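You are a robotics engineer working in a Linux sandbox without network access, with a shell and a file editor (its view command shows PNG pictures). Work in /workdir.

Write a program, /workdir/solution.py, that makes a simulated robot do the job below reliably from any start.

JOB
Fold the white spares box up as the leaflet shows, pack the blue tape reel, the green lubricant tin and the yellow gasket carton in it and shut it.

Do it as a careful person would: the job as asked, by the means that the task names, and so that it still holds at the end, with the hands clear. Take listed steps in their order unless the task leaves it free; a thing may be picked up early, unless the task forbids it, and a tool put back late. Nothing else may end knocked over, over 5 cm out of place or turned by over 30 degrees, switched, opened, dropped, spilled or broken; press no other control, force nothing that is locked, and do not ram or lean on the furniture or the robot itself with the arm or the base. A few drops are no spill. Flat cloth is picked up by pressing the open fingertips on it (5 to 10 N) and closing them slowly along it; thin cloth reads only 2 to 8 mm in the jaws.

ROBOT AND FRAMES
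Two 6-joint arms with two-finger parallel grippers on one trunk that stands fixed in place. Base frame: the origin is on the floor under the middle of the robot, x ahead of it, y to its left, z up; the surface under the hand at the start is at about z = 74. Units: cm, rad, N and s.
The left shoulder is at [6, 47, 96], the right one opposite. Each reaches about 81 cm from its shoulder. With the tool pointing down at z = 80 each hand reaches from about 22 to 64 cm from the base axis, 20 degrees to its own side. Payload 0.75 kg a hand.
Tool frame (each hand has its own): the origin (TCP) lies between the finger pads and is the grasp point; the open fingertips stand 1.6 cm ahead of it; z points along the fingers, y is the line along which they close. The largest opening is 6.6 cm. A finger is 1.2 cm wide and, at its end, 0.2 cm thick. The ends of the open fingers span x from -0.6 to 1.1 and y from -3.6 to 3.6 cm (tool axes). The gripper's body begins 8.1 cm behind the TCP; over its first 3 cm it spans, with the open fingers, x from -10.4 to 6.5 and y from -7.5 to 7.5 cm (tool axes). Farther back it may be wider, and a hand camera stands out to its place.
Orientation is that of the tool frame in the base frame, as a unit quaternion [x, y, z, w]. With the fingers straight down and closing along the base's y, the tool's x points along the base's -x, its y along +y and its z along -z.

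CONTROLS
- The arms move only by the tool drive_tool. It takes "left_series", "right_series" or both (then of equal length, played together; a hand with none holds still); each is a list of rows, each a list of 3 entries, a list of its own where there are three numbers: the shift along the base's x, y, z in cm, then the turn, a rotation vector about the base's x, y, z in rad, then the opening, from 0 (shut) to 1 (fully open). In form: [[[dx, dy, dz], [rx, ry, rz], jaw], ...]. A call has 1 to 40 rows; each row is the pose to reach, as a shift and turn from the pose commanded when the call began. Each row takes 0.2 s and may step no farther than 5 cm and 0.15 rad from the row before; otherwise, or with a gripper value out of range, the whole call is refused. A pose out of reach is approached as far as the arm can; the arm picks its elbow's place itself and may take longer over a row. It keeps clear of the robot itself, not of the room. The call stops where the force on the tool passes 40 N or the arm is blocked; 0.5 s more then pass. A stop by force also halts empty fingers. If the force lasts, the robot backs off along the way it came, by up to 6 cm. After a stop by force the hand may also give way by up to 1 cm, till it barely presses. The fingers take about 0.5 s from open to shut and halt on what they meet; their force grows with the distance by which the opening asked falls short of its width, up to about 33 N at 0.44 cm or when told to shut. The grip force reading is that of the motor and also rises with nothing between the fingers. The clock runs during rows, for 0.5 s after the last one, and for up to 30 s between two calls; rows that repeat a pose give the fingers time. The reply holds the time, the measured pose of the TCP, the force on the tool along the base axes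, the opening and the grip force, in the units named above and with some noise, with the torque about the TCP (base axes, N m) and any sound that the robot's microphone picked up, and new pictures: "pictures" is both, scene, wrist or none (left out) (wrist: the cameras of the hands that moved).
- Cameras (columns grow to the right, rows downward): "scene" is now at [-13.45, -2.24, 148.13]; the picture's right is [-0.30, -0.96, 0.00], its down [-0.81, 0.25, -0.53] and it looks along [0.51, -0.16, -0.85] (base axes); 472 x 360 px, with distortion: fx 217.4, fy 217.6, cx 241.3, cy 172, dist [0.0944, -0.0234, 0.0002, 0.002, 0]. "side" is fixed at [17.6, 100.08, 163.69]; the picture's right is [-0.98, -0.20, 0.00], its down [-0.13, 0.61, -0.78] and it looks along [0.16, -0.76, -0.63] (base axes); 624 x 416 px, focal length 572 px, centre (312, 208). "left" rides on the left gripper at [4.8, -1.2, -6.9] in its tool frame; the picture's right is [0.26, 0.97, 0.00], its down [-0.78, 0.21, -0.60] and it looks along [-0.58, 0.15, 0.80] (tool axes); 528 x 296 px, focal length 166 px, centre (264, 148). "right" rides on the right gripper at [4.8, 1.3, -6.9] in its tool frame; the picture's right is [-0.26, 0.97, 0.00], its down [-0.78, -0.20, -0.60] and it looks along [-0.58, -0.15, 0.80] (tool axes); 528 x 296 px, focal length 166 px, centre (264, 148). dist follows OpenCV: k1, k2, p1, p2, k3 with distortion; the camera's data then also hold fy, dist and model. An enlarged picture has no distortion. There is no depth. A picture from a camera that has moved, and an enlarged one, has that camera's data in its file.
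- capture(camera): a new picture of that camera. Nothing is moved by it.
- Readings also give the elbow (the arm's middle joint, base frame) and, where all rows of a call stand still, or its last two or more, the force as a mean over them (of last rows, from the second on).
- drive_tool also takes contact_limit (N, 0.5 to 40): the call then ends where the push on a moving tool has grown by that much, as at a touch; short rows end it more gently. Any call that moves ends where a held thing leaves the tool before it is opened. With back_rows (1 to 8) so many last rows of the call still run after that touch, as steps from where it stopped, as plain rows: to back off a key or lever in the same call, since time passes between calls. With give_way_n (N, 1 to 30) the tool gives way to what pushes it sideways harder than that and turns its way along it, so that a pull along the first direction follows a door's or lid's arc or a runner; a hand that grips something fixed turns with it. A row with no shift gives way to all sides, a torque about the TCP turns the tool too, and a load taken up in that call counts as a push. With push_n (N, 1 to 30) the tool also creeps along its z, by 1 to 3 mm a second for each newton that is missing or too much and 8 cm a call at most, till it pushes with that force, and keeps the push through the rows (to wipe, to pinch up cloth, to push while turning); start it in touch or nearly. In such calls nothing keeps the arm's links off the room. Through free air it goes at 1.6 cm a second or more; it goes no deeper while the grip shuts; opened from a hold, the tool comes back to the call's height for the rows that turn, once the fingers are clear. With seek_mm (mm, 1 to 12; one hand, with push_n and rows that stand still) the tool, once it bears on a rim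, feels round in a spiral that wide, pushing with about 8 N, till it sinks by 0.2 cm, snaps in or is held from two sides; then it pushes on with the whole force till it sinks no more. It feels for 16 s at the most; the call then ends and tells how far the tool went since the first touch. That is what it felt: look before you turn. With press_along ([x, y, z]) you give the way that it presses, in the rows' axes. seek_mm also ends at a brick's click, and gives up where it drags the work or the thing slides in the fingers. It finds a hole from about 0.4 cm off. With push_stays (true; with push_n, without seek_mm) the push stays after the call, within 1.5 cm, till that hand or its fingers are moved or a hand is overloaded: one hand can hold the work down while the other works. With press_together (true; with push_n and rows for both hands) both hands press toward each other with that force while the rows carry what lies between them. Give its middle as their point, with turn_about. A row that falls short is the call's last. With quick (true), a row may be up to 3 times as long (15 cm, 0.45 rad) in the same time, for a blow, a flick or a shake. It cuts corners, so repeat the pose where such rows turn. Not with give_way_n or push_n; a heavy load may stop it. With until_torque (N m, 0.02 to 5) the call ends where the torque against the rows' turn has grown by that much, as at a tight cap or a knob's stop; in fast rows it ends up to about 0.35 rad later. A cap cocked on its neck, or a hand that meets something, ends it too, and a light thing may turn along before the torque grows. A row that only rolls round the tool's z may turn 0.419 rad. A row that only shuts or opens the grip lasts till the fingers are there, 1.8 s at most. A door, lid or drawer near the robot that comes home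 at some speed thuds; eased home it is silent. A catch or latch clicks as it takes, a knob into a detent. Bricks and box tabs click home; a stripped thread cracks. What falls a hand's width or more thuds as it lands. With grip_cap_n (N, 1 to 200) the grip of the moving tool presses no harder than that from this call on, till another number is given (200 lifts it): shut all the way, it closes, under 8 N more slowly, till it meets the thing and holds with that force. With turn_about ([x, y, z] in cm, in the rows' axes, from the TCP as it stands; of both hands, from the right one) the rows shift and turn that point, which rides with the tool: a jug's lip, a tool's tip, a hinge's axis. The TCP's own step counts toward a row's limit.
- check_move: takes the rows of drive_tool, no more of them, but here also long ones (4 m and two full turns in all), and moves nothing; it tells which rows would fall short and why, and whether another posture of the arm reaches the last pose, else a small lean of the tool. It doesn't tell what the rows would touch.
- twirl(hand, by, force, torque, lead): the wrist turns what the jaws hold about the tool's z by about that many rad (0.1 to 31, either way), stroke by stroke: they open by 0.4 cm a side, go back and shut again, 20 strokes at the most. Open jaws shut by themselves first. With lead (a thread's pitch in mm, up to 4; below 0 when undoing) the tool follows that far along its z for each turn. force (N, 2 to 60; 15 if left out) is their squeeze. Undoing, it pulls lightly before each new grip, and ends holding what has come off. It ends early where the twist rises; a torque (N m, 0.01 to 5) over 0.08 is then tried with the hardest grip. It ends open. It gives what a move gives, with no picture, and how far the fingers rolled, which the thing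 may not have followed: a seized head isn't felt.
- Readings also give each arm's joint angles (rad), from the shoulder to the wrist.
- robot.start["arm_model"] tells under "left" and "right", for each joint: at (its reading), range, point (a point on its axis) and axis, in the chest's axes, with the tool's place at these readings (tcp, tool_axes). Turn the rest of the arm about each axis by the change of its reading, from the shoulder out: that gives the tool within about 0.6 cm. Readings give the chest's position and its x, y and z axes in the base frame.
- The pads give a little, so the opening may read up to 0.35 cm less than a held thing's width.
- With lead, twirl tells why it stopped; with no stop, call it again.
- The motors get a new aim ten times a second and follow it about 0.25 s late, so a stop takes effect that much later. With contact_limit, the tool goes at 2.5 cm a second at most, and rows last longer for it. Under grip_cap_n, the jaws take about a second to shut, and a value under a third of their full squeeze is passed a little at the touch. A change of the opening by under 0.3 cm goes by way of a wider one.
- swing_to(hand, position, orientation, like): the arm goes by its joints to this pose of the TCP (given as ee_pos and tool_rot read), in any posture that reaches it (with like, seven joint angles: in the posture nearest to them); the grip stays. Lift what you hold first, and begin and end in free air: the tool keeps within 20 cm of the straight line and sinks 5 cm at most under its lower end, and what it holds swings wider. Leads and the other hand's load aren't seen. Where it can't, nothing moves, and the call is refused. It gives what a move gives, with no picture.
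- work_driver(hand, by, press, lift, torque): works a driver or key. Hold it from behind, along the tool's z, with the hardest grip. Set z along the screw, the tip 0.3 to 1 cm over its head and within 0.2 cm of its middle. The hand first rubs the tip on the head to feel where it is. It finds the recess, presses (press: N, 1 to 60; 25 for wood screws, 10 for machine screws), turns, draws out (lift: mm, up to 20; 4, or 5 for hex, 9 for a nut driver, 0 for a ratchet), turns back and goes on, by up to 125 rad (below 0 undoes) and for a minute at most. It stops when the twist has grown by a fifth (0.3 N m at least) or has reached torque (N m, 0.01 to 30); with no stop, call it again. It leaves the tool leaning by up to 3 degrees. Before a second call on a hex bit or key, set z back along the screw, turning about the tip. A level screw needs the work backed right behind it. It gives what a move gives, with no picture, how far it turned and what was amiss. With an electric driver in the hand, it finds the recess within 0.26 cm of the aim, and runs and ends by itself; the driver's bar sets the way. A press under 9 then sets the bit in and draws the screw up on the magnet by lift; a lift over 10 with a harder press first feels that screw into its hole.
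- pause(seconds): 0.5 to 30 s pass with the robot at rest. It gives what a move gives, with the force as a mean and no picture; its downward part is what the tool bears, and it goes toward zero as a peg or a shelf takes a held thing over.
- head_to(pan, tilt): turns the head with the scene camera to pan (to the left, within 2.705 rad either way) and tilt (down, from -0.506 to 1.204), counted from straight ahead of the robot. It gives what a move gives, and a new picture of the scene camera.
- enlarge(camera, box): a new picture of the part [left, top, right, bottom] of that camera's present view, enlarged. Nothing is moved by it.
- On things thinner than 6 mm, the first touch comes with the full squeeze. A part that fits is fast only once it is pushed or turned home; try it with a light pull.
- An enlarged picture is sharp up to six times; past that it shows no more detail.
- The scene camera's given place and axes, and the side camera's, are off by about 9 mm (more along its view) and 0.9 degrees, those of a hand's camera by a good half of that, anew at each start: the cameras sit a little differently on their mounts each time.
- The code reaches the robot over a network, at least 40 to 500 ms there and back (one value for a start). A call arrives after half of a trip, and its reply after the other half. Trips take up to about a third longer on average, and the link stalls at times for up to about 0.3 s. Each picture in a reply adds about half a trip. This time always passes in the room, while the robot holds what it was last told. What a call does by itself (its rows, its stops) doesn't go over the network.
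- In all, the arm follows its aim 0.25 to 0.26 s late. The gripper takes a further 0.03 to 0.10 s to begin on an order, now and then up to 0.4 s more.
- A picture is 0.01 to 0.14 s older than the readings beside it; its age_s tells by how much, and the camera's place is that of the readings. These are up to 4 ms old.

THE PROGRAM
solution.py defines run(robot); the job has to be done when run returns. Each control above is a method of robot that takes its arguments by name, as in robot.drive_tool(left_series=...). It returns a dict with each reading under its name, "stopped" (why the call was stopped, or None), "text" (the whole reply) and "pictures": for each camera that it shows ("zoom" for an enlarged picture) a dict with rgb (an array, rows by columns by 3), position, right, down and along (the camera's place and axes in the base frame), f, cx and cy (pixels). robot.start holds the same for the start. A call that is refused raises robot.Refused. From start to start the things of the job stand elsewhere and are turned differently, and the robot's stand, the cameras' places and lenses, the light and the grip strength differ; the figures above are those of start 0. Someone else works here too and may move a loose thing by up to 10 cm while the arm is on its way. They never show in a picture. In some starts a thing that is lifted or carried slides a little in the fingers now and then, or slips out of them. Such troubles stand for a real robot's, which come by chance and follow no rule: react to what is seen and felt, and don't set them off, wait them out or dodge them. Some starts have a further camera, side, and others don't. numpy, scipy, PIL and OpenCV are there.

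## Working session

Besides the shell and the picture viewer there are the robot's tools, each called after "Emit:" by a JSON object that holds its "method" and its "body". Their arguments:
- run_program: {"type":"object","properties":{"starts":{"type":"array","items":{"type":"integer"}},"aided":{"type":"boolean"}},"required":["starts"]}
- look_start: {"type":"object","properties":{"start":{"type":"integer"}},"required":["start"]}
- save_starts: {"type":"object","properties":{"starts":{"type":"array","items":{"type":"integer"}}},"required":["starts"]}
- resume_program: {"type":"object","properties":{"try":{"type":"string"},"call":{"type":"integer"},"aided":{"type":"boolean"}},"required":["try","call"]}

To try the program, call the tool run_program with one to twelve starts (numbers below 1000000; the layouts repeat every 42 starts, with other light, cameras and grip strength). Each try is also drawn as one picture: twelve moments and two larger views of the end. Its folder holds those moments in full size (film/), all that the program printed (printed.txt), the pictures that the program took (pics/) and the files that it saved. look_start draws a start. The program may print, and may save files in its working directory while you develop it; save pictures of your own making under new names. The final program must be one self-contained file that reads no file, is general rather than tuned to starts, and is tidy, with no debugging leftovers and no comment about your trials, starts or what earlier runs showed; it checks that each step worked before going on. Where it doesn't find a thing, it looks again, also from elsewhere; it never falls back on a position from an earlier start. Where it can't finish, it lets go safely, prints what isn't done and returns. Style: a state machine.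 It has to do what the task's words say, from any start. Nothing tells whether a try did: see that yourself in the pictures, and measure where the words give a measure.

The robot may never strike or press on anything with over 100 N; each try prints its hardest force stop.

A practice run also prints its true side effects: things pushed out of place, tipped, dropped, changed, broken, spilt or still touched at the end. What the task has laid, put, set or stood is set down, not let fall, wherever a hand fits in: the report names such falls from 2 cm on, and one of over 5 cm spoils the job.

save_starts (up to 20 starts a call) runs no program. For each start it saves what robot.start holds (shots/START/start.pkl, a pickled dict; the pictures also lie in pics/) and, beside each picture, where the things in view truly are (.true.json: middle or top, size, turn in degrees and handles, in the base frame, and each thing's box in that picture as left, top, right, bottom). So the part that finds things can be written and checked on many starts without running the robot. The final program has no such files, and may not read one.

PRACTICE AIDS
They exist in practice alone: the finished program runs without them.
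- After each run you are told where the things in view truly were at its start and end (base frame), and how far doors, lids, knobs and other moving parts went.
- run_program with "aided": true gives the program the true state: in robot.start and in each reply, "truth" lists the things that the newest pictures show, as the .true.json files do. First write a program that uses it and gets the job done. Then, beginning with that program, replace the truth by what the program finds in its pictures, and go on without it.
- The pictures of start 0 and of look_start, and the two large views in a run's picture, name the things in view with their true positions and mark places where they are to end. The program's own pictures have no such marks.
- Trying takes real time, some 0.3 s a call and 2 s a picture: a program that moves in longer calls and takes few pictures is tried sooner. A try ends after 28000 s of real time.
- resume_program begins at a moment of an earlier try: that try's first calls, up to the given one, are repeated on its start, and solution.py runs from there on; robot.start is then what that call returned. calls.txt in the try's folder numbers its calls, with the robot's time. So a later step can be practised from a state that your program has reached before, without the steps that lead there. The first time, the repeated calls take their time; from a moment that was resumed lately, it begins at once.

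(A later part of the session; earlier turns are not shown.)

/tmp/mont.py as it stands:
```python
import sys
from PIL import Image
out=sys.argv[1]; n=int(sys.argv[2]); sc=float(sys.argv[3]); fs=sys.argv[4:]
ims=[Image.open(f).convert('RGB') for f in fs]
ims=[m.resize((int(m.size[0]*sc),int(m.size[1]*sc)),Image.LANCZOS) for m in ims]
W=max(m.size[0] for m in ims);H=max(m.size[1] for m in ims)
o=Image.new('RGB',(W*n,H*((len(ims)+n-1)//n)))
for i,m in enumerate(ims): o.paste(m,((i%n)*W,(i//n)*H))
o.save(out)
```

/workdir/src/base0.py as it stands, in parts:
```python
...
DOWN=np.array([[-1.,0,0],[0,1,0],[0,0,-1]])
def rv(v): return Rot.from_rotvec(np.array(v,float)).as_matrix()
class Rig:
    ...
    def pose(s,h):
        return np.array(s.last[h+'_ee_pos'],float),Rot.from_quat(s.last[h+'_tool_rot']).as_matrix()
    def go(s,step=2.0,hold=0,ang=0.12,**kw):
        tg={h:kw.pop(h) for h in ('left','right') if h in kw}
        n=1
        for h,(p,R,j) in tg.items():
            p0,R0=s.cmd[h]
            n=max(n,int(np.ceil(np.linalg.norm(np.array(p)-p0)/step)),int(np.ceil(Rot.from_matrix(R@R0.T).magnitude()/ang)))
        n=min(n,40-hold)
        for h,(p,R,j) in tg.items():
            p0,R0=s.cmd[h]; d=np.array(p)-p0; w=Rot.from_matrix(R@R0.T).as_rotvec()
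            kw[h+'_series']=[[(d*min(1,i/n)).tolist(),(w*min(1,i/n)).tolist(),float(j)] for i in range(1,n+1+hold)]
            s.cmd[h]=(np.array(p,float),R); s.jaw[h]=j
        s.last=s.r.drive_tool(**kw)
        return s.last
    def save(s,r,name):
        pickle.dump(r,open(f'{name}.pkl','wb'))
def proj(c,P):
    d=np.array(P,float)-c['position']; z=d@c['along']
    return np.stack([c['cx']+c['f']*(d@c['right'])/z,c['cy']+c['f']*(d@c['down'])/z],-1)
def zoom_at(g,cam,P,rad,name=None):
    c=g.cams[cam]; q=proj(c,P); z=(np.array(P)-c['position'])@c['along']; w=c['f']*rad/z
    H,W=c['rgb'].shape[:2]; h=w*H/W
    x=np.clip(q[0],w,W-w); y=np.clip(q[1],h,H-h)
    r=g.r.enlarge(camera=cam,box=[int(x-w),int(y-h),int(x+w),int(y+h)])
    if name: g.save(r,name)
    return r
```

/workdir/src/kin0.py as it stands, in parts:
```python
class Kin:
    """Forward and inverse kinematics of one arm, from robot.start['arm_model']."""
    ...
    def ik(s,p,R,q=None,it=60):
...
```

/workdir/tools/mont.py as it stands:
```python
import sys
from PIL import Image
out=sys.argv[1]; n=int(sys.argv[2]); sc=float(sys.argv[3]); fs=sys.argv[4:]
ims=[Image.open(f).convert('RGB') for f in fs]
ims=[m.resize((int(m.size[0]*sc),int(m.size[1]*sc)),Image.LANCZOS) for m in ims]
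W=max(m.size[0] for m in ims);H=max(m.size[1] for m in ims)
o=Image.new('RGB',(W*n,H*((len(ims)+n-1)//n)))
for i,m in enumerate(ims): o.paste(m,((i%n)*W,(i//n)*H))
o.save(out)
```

View /tmp/m.png

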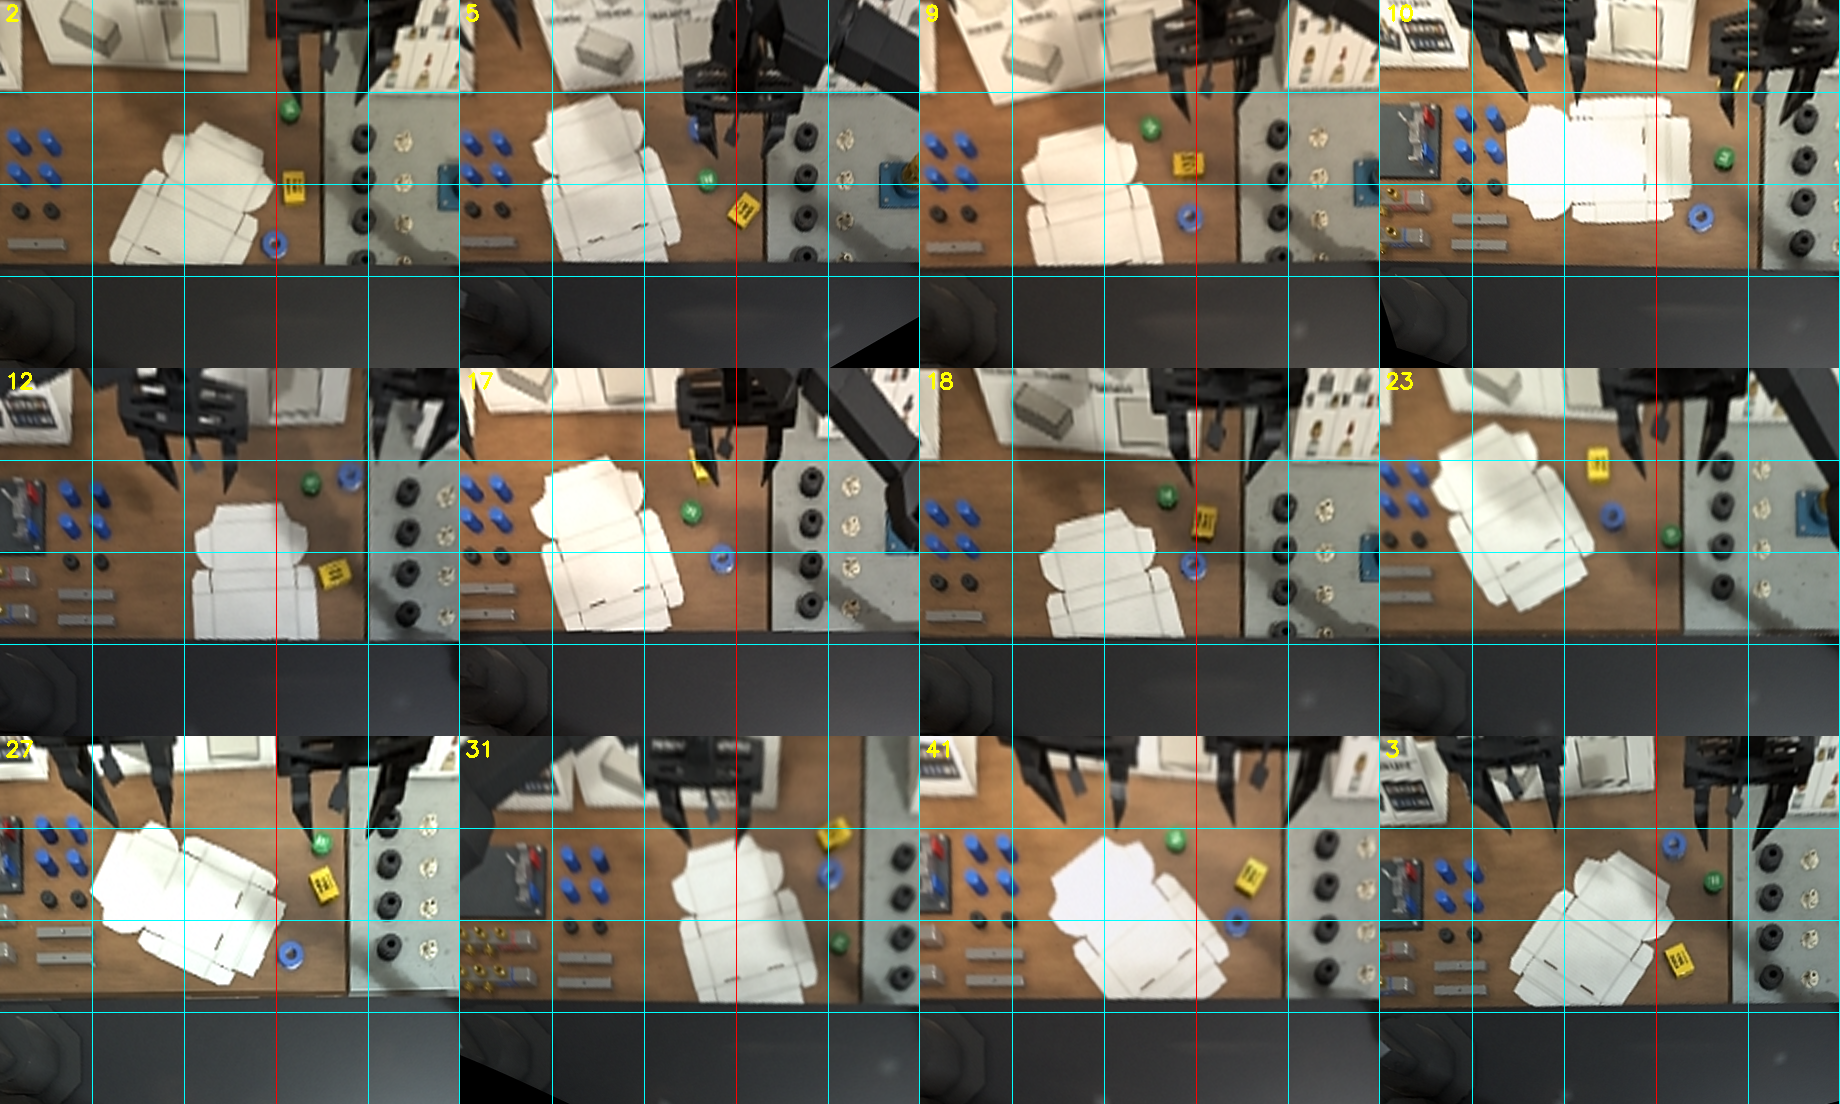

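```bash
cd /workdir; cat > src/exp0.py <<'E'
def unit(v): v=np.array(v,float); return v/np.linalg.norm(v)
class X(Rig):
    def setup(s):
        s.cams=dict(s.r.start['pictures']); s.truth={}; s.upd(s.r.start)
        s.K={h:Kin(s.r.start,h) for h in ('left','right')} if 'arm_model' in s.r.start else None
    def upd(s,r):
        for t in r.get('truth',{}).get('things',[]) if isinstance(r.get('truth'),dict) else r.get('truth',[]): s.truth[t['name']]=t
        s.now={t['name'][17:]:t['now'] for t in (r['truth']['things'] if isinstance(r['truth'],dict) else r['truth']) if 'now' in t and 'spares' in t['name']}
        b=s.truth['white spares box']; a=np.radians(b['yaw'])
        s.B=rv([0,0,a]); s.O=np.array([b['centre'][0],b['centre'][1],74.0])
    def W(s,p): return s.O+s.B@np.array(p,float)
    def tool(s,tip,z,x):
        z=s.B@unit(z); x=s.B@np.array(x,float); x=unit(x-z*(x@z))
        return s.W(tip)-1.6*z,np.c_[x,np.cross(z,x),z]
    def tip(s,h):
        p,R=s.pose(h); return s.B.T@(p+1.6*R[:,2]-s.O)
    def ctip(s,h):
        p,R=s.cmd[h]; return s.B.T@(p+1.6*R[:,2]-s.O)
    def log(s,h,m=''):
        print(m,h,'tip',s.tip(h),'cmd',s.ctip(h),'F',s.B.T@np.array(s.last[h+'_wrist_force']),'w',s.last[h+'_gripper_width'],s.last['stopped'] or '',[k+':'+str(v) for k,v in s.last.items() if 'sound' in k or 'hear' in k] or '')
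    def shift(s,h,d,j=None,**kw):
        p,R=s.cmd[h]
        return s.go(**{h:(p+s.B@np.array(d,float),R,s.jaw[h] if j is None else j)},**kw)
    def settle(s,h,tip,n=2):
        for _ in range(n):
            e=np.array(tip)-s.tip(h)
            if np.abs(e).max()<0.1: break
            s.shift(h,e)
    def see(s,cam='side',at=(0,0,2),rad=16,keys=None):
        r=zoom_at(s,cam,s.W(at),rad); s.upd(r); b=s.truth['white spares box']
        print('   see',b['centre'],b['yaw'],b.get('tilt'),{k:v for k,v in s.now.items() if abs(v)>0.4})
def lean(deg,toward):
    t=np.radians(deg); return np.r_[unit(toward)[:2]*np.sin(t),-np.cos(t)]
E
cat src/base0.py src/kin0.py src/exp0.py > solution.py; cat >> solution.py <<'E'
def run(robot):
    g=X(robot); g.setup()
    zr=lean(25,[-1,0,0]); zl=lean(30,[1,0,0])
    g.go(right=(*g.tool([3,0,8],zr,[0,-1,0]),0),left=(*g.tool([-15.5,0,8],zl,[0,-1,0]),0))
    g.go(right=(*g.tool([3,0,2],zr,[0,-1,0]),0),left=(*g.tool([-15.5,0,2],zl,[0,-1,0]),0))
    g.log('left');g.log('right')
    g.settle('left',[-15.5,0,2]);g.settle('right',[3,0,2])
    g.log('left');g.log('right'); g.see()
    for i in range(7):
        g.shift('right',[0,0,-.5]); g.log('right')
    for i in range(6):
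        g.shift('left',[0,0,-.5]); g.log('left')
    g.see(at=(-12,0,1),rad=8)
    for i in range(7):
        g.shift('left',[.5,0,0]); g.log('left')
    g.see(at=(-12,0,1),rad=8)
    for i in range(6):
        g.shift('left',[.1,0,.5]); g.log('left')
        if i%2: g.see(at=(-12,0,1),rad=8)
E
```

```text
(no output)
```

Emit:
{"method": "run_program", "body": {"starts": [31], "aided": true}}

```text
start 31: the program ran to its end; ended at 35 s after 38 calls; force stops 2, the hardest at 54 N; side effects: spares box is still touched; picture: runs/008_start31/film.png
truly, at the start (base frame, cm): white spares box middle [33.6, -0.5, 74.1], turned -74.0 degrees; blue tape reel middle [49.9, -18.2, 74.8], turned -95.0 degrees; white spares box inside top [33.7, -0.5, 74.3], turned -74.0 degrees; green lubricant tin middle [34.8, -20.5, 74.9], turned -124.0 degrees; yellow gasket carton middle [58.3, -18.8, 74.9], turned 120.0 degrees; black diffuser middle [36.1, -34.2, 75.2], turned -90.0 degrees; black diffuser middle [27.3, -34.2, 75.2], turned -90.0 degrees; black diffuser middle [44.9, -34.2, 75.2], turned -90.0 degrees; white spares box back wall middle [41.3, 1.8, 74.1], turned to -0.0 degrees (shut 90.0, open 0.0); white spares box left side middle [30.4, 10.3, 74.1], turned to 0.0 degrees (shut 90.0, open 0.0); white spares box left back ear middle [38.1, 12.6, 74.1], turned to 0.0 degrees (shut 90.0, open 0.0); cream impeller middle [36.1, -43.0, 75.0], turned -73.0 degrees; white spares box front wall middle [25.8, -2.8, 74.1], turned to -0.0 degrees (shut 90.0, open 0.0); white spares box left front ear middle [22.4, 8.0, 74.1], turned to -0.0 degrees (shut 90.0, open 0.0); white spares box wall top middle [23.4, -3.5, 74.1], turned to -0.0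 degrees (shut 90.0, open 0.0); cream impeller middle [27.3, -43.0, 75.0], turned -90.0 degrees
truly, at the end (base frame, cm): white spares box middle [34.0, 0.2, 74.2], turned -74.0 degrees; blue tape reel middle [49.9, -18.2, 74.8], turned -95.0 degrees; white spares box inside top [34.1, 0.2, 74.3], turned -74.0 degrees; green lubricant tin middle [34.8, -20.5, 74.9], turned -124.0 degrees; yellow gasket carton middle [58.3, -18.8, 74.9], turned 120.0 degrees; white spares box left side middle [30.8, 11.0, 74.2], turned to -0.0 degrees (shut 90.0, open 0.0); white spares box right side middle [37.1, -10.7, 74.2], turned to 0.1 degrees (shut 90.0, open 0.0); white spares box back wall middle [41.7, 2.4, 74.2], turned to 0.0 degrees (shut 90.0, open 0.0); white spares box left front ear middle [22.9, 8.7, 74.2], turned to 0.0 degrees (shut 90.0, open 0.0); white spares box front wall middle [26.2, -2.1, 74.2], turned to 0.0 degrees (shut 90.0, open 0.0); white spares box left back ear middle [38.5, 13.3, 74.2], turned to 0.1 degrees (shut 90.0, open 0.0); white spares box right back ear middle [44.8, -8.4, 74.2], turned to 0.0 degrees (shut 90.0, open 0.0); white spares box wall top middle [23.8, -2.8, 74.2], turned to -0.0 degrees (shut 90.0, open 0.0); white spares box right front ear middle [29.2, -13.0, 74.2], turned to -0.0 degrees (shut 90.0, open 0.0); white spares box inner wall middle [21.5, -3.5, 74.2], turned to -0.0 degrees (shut 90.0, open 0.0); white spares box lid middle [49.0, 4.5, 74.2], turned to -0.0 degrees (shut 90.0, open 0.0)
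truly, parts that move: white spares box back wall turns from 90 (shut) to 0 (open) degrees: -0 at the start, -0 to -0 on the way, 0 at the end; white spares box left side turns from 90 (shut) to 0 (open) degrees: 0 at the start, 0 to 0 on the way, -0 at the end; white spares box left back ear turns from 90 (shut) to 0 (open) degrees: 0 at the start, 0 to 0.1 on the way, 0.1 at the end; white spares box front wall turns from 90 (shut) to 0 (open) degrees: -0 at the start, -0 to -0 on the way, 0 at the end; white spares box left front ear turns from 90 (shut) to 0 (open) degrees: -0 at the start, -0 to -0 on the way, 0 at the end; white spares box wall top turns from 90 (shut) to 0 (open) degrees: -0 at the start, -0 to -0 on the way, -0 at the end; white spares box right side turns from 90 (shut) to 0 (open) degrees: 0 at the start, 0 to 0.1 on the way, 0.1 at the end; white spares box right front ear turns from 90 (shut) to 0 (open) degrees: -0 at the start, -0 to -0 on the way, -0 at the end
 ] F [ 3.92 -5.18  5.1 ] w 0.0  
 right tip [2.64 0.17 0.27] cmd [ 2.26  0.3  -0.1 ] F [ 4.51 -5.66  9.8 ] w 0.0  
 right tip [2.48 0.36 0.27] cmd [ 2.26  0.3  -0.6 ] F [ 5.76 -6.02 13.4 ] w 0.0  
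 right tip [2.34 0.5  0.25] cmd [ 2.26  0.3  -1.1 ] F [ 7.64 -7.81 20.  ] w 0.0  
 left tip [-15.68  -0.03   1.31] cmd [-15.51   0.31   0.49] F [-1.22 -1.    2.4 ] w 0.0  
 left tip [-15.75   0.02   0.81] cmd [-15.51   0.31  -0.01] F [-1.79 -1.15  3.3 ] w 0.0  
 left tip [-15.71   0.05   0.58] cmd [-15.51   0.31  -0.51] F [-8.7  -3.12 13.1 ] w 0.0  
 left tip [-15.7    0.08   0.58] cmd [-15.51   0.31  -1.01] F [-22.8   -8.76  30.9 ] w 0.0  
 left tip [-15.27   0.03   0.87] cmd [-15.51   0.31  -1.51] F [ 0.74 -1.04  0.8 ] w 0.0 stopped in row 1 (left hand): the force on the tool passed its limit at 54 N (the readings are from after the stop); the commanded pose is now the measured one 
 left tip [-15.34   0.06   0.69] cmd [-15.51   0.31  -2.01] F [-4.18 -2.23  8.7 ] w 0.01  
   see [33.9, 0.2, 74.1] -74.0 0 {}
 left tip [-14.76  -0.43   0.68] cmd [-14.42  -0.18  -2.01] F [-13.55  -5.17  15.5 ] w 0.03  
 left tip [-14.75  -0.44   0.68] cmd [-13.92  -0.18  -2.01] F [-4.71 -0.83  6.5 ] w 0.02 stopped in row 1 (left hand): the force on the tool passed its limit at 41 N (the readings are from after the stop); the commanded pose is now the measured one 
 left tip [-14.76  -0.46   0.67] cmd [-13.42  -0.18  -2.01] F [-11.68  -4.45  12.4 ] w 0.04  
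 left tip [-13.89  -0.23   0.82] cmd [-12.92  -0.18  -2.01] F [-2.31 -0.79  2.5 ] w 0.0  
 left tip [-13.46  -0.23   0.73] cmd [-12.42  -0.18  -2.01] F [-3.88 -2.63  2.2 ] w 0.0  
 left tip [-12.92  -0.27   0.77] cmd [-11.92  -0.18  -2.01] F [-3.67 -0.82  1.5 ] w 0.0  
 left tip [-12.62  -0.24   0.79] cmd [-11.42  -0.18  -2.01] F [-6.06 -1.9   3.8 ] w 0.0  
   see [34.0, 0.2, 74.1] -74.0 0 {}
 left tip [-12.62  -0.36   0.75] cmd [-11.35  -0.27  -1.51] F [-3.61  0.1   1.3 ] w 0.0  
 left tip [-12.61  -0.53   0.82] cmd [-11.25  -0.27  -1.01] F [-0.36  0.93 -2.7 ] w 0.0  
   see [34.0, 0.2, 74.2] -74.0 0 {}
 left tip [-12.49  -0.52   1.35] cmd [-11.15  -0.27  -0.51] F [-0.52  1.09 -3.8 ] w 0.0  
 left tip [-12.42  -0.57   1.9 ] cmd [-11.05  -0.27  -0.01] F [ 0.88  0.89 -2.9 ] w 0.0  
   see [34.0, 0.2, 74.2] -74.0 0 {}
 left tip [-12.39  -0.57   2.26] cmd [-10.95  -0.27   0.49] F [-0.09  1.48 -2.9 ] w 0.0  
 left tip [-12.24  -0.52   2.82] cmd [-10.85  -0.27   0.99] F [-0.37  1.25 -3.4 ] w 0.0  
   see [34.0, 0.2, 74.2] -74.0 0 {}
```

```bash
cd /workdir; cat > tools/zm.sh <<'E'
#!/bin/bash
# montage of zooms of latest run: cols scale [first last]
d=${RUN:-$(ls -d /workdir/runs/* | sort -V | tail -1)}
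python3 /workdir/tools/mont.py /tmp/m.png $1 $2 $(ls $d/pics/*${PAT:-zoom}*.png | sed -n "${3:-1},${4:-99}p")
E
chmod +x tools/zm.sh; tools/zm.sh 3 0.8
```

```text
(no output)
```

View /tmp/m.png

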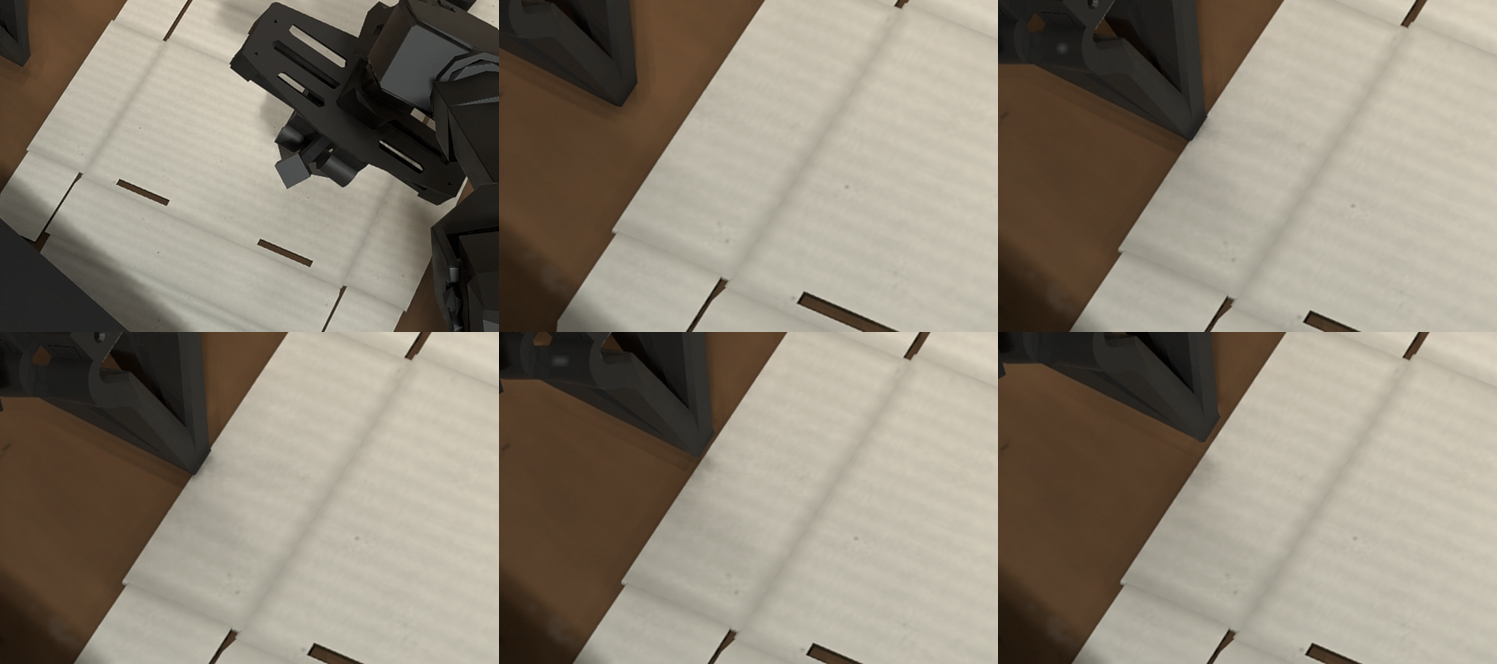

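```bash
cd /workdir; python3 - <<'E'
s=open('src/base0.py').read()
s=s.replace("""        s.last=s.r.drive_tool(**kw)
""","""        s.last=s.r.drive_tool(**kw)
        if s.last['stopped'] and 'now the measured' in s.last['stopped']:
            for h in tg: s.cmd[h]=s.pose(h)
        s.hist.append(({k:v for k,v in s.last.items() if k not in('pictures','truth')},dict(s.cmd)))
        pickle.dump(s.hist,open('hist.pkl','wb'))
""").replace("s.n=0","s.n=0; s.hist=[]")
open('src/base0.py','w').write(s)
E
cat src/base0.py src/kin0.py src/exp0.py > solution.py; cat >> solution.py <<'E'
def run(robot):
    g=X(robot); g.setup(); rng=np.random.default_rng(int(robot.start['left_ee_pos'][0]*100)); n=0
    for h,o,sg in (('left','right',1),('right','left',-1)):
        g.go(**{o:([25,-sg*40,105],DOWN,1)})
        k=0
        while k<22:
            tip=np.array([rng.uniform(-9,9),rng.uniform(-3,14),rng.uniform(3,12)])
            a=rng.uniform(0,6.28); z=lean(rng.uniform(0,35),[np.cos(a),np.sin(a),0]); a=rng.uniform(-1.6,1.6)
            p,R=g.tool(tip,z,[np.sin(a),-np.cos(a),0])
            q,e=g.K[h].ik(p,R)
            if e>0.05 or p[0]<33 or (p-10*R[:,2])[0]<33 or q[2]<0.5 or q[4]<0.4: continue
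            r=g.go(**{h:(p,R,[1,0.5,0][k%3])},hold=3,pictures='wrist'); r['cmd']=g.cmd[h]; r['h']=h; g.save(r,f'c{n:02d}'); n+=1; k+=1
    pickle.dump(robot.start,open('start.pkl','wb'))
E
```

```text
(no output)
```

Emit:
{"method": "run_program", "body": {"starts": [40,34], "aided": true}}

```text
start 40: the program ran to its end; ended at 164 s after 46 calls; force stops 0; side effects: none; picture: runs/009_start40/film.png
truly, at the start (base frame, cm): white spares box middle [36.4, 8.9, 74.1], turned -93.0 degrees; blue tape reel middle [63.4, -10.5, 74.8], turned 148.0 degrees; white spares box inside top [36.5, 8.9, 74.3], turned -93.0 degrees; green lubricant tin middle [55.2, -13.0, 74.9], turned 71.0 degrees; yellow gasket carton middle [34.0, -13.0, 74.9], turned -153.0 degrees; white spares box front wall middle [28.3, 9.4, 74.1], turned to -0.0 degrees (shut 90.0, open 0.0); white spares box wall top middle [25.8, 9.5, 74.1], turned to -0.0 degrees (shut 90.0, open 0.0); white spares box inner wall middle [23.4, 9.6, 74.1], turned to -0.0 degrees (shut 90.0, open 0.0); black diffuser middle [32.3, -29.2, 75.2], turned -90.0 degrees; white spares box right front ear middle [27.4, -1.9, 74.1], turned to -0.0 degrees (shut 90.0, open 0.0); black diffuser middle [41.1, -29.2, 75.2], turned -90.0 degrees; white spares box right side middle [35.7, -2.4, 74.1], turned to 0.0 degrees (shut 90.0, open 0.0); white spares box left front ear middle [28.8, 20.6, 74.1], turned to -0.0 degrees (shut 90.0, open 0.0); white spares box left side middle [37.0, 20.2, 74.1], turned to 0.0 degrees (shut 90.0, open 0.0); white spares box back wall middle [44.4, 8.4, 74.1], turned to -0.0 degrees (shut 90.0, open 0.0); black diffuser middle [49.9, -29.2, 75.2],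 turned -90.0 degrees
truly, at the end (base frame, cm): white spares box middle [36.4, 8.9, 74.1], turned -93.0 degrees; blue tape reel middle [63.4, -10.5, 74.8], turned 148.0 degrees; white spares box inside top [36.5, 8.9, 74.3], turned -93.0 degrees; green lubricant tin middle [55.2, -13.0, 74.9], turned 71.0 degrees; yellow gasket carton middle [34.0, -13.0, 74.9], turned -153.0 degrees; white spares box right back ear middle [43.7, -2.9, 74.1], turned to 0.0 degrees (shut 90.0, open 0.0); white spares box right side middle [35.7, -2.4, 74.1], turned to 0.0 degrees (shut 90.0, open 0.0); white spares box back wall middle [44.4, 8.4, 74.1], turned to -0.0 degrees (shut 90.0, open 0.0); white spares box right lid wing middle [51.6, -2.3, 74.1], turned to 0.0 degrees (shut 90.0, open 0.0); white spares box right front ear middle [27.4, -1.9, 74.1], turned to -0.0 degrees (shut 90.0, open 0.0); white spares box lid middle [52.0, 8.0, 74.1], turned to -0.0 degrees (shut 90.0, open 0.0); white spares box front wall middle [28.3, 9.4, 74.1], turned to -0.0 degrees (shut 90.0, open 0.0); white spares box wall top middle [25.8, 9.5, 74.1], turned to -0.0 degrees (shut 90.0, open 0.0); white spares box inner wall middle [23.4, 9.6, 74.1], turned to -0.0 degrees (shut 90.0, open 0.0); white spares box left back ear middle [45.0, 19.7, 74.1], turned to 0.0 degrees (shut 90.0, open 0.0); white spares box left side middle [37.0, 20.2, 74.1], turned to 0.0 degrees (shut 90.0, open 0.0)
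truly, parts that move: white spares box front wall turns from 90 (shut) to 0 (open) degrees: -0 at the start, -0 to -0 on the way, -0 at the end; white spares box wall top turns from 90 (shut) to 0 (open) degrees: -0 at the start, -0 to -0 on the way, -0 at the end; white spares box inner wall turns from 90 (shut) to 0 (open) degrees: -0 at the start, -0 to -0 on the way, -0 at the end; white spares box right front ear turns from 90 (shut) to 0 (open) degrees: -0 at the start, -0 to -0 on the way, -0 at the end; white spares box right side turns from 90 (shut) to 0 (open) degrees: 0 at the start, 0 to 0 on the way, 0 at the end; white spares box left front ear turns from 90 (shut) to 0 (open) degrees: -0 at the start, -0 to -0 on the way, -0 at the end; white spares box left side turns from 90 (shut) to 0 (open) degrees: 0 at the start, 0 to 0 on the way, 0 at the end; white spares box back wall turns from 90 (shut) to 0 (open) degrees: -0 at the start, -0 to -0 on the way, -0 at the end

start 34: the program ran to its end; ended at 174 s after 46 calls; force stops 0; side effects: none; picture: runs/009_start34/film.png
truly, at the start (base frame, cm): white spares box middle [38.2, 9.3, 74.1], turned -92.0 degrees; blue tape reel middle [36.6, -9.1, 74.8], turned -125.0 degrees; white spares box inside top [38.4, 9.3, 74.3], turned -92.0 degrees; green lubricant tin middle [58.5, -14.3, 74.9], turned -18.0 degrees; yellow gasket carton middle [50.5, -12.4, 74.9], turned 121.0 degrees; black diffuser middle [32.3, -29.2, 75.2], turned -90.0 degrees; black diffuser middle [41.1, -29.2, 75.2], turned -90.0 degrees; white spares box front wall middle [30.2, 9.6, 74.1], turned to -0.0 degrees (shut 90.0, open 0.0); white spares box wall top middle [27.7, 9.7, 74.1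], turned to -0.0 degrees (shut 90.0, open 0.0); white spares box left front ear middle [30.4, 20.9, 74.1], turned to -0.0 degrees (shut 90.0, open 0.0); white spares box inner wall middle [25.2, 9.8, 74.1], turned to -0.0 degrees (shut 90.0, open 0.0); white spares box left side middle [38.7, 20.6, 74.1], turned to 0.0 degrees (shut 90.0, open 0.0); black diffuser middle [49.9, -29.2, 75.2], turned -90.0 degrees; white spares box back wall middle [46.3, 9.0, 74.1], turned to -0.0 degrees (shut 90.0, open 0.0); white spares box left back ear middle [46.7, 20.2, 74.1], turned to 0.0 degrees (shut 90.0, open 0.0); cream impeller middle [32.3, -38.0, 75.0], turned -90.0 degrees
truly, at the end (base frame, cm): white spares box middle [38.2, 9.3, 74.1], turned -92.0 degrees; blue tape reel middle [36.6, -9.1, 74.8], turned -125.0 degrees; white spares box inside top [38.4, 9.3, 74.3], turned -92.0 degrees; green lubricant tin middle [58.5, -14.3, 74.9], turned -18.0 degrees; yellow gasket carton middle [50.5, -12.4, 74.9], turned 121.0 degrees; white spares box right side middle [37.8, -2.0, 74.1], turned to 0.0 degrees (shut 90.0, open 0.0); white spares box back wall middle [46.3, 9.0, 74.1], turned to -0.0 degrees (shut 90.0, open 0.0); white spares box front wall middle [30.2, 9.6, 74.1], turned to -0.0 degrees (shut 90.0, open 0.0); white spares box right back ear middle [45.8, -2.3, 74.1], turned to 0.0 degrees (shut 90.0, open 0.0); white spares box right front ear middle [29.5, -1.7, 74.1], turned to -0.0 degrees (shut 90.0, open 0.0); white spares box wall top middle [27.7, 9.7, 74.1], turned to -0.0 degrees (shut 90.0, open 0.0); white spares box inner wall middle [25.2, 9.8, 74.1], turned to -0.0 degrees (shut 90.0, open 0.0); white spares box lid middle [53.9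, 8.7, 74.1], turned to -0.0 degrees (shut 90.0, open 0.0); white spares box left side middle [38.7, 20.6, 74.1], turned to 0.0 degrees (shut 90.0, open 0.0); white spares box right lid wing middle [53.7, -1.6, 74.1], turned to 0.0 degrees (shut 90.0, open 0.0); white spares box left back ear middle [46.7, 20.2, 74.1], turned to 0.0 degrees (shut 90.0, open 0.0)
truly, parts that move: white spares box front wall turns from 90 (shut) to 0 (open) degrees: -0 at the start, -0 to -0 on the way, -0 at the end; white spares box wall top turns from 90 (shut) to 0 (open) degrees: -0 at the start, -0 to -0 on the way, -0 at the end; white spares box left front ear turns from 90 (shut) to 0 (open) degrees: -0 at the start, -0 to -0 on the way, -0 at the end; white spares box inner wall turns from 90 (shut) to 0 (open) degrees: -0 at the start, -0 to -0 on the way, -0 at the end; white spares box left side turns from 90 (shut) to 0 (open) degrees: 0 at the start, 0 to 0 on the way, 0 at the end; white spares box back wall turns from 90 (shut) to 0 (open) degrees: -0 at the start, -0 to -0 on the way, -0 at the end; white spares box left back ear turns from 90 (shut) to 0 (open) degrees: 0 at the start, 0 to 0 on the way, 0 at the end; white spares box right front ear turns from 90 (shut) to 0 (open) degrees: -0 at the start, -0 to -0 on the way, -0 at the end
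```

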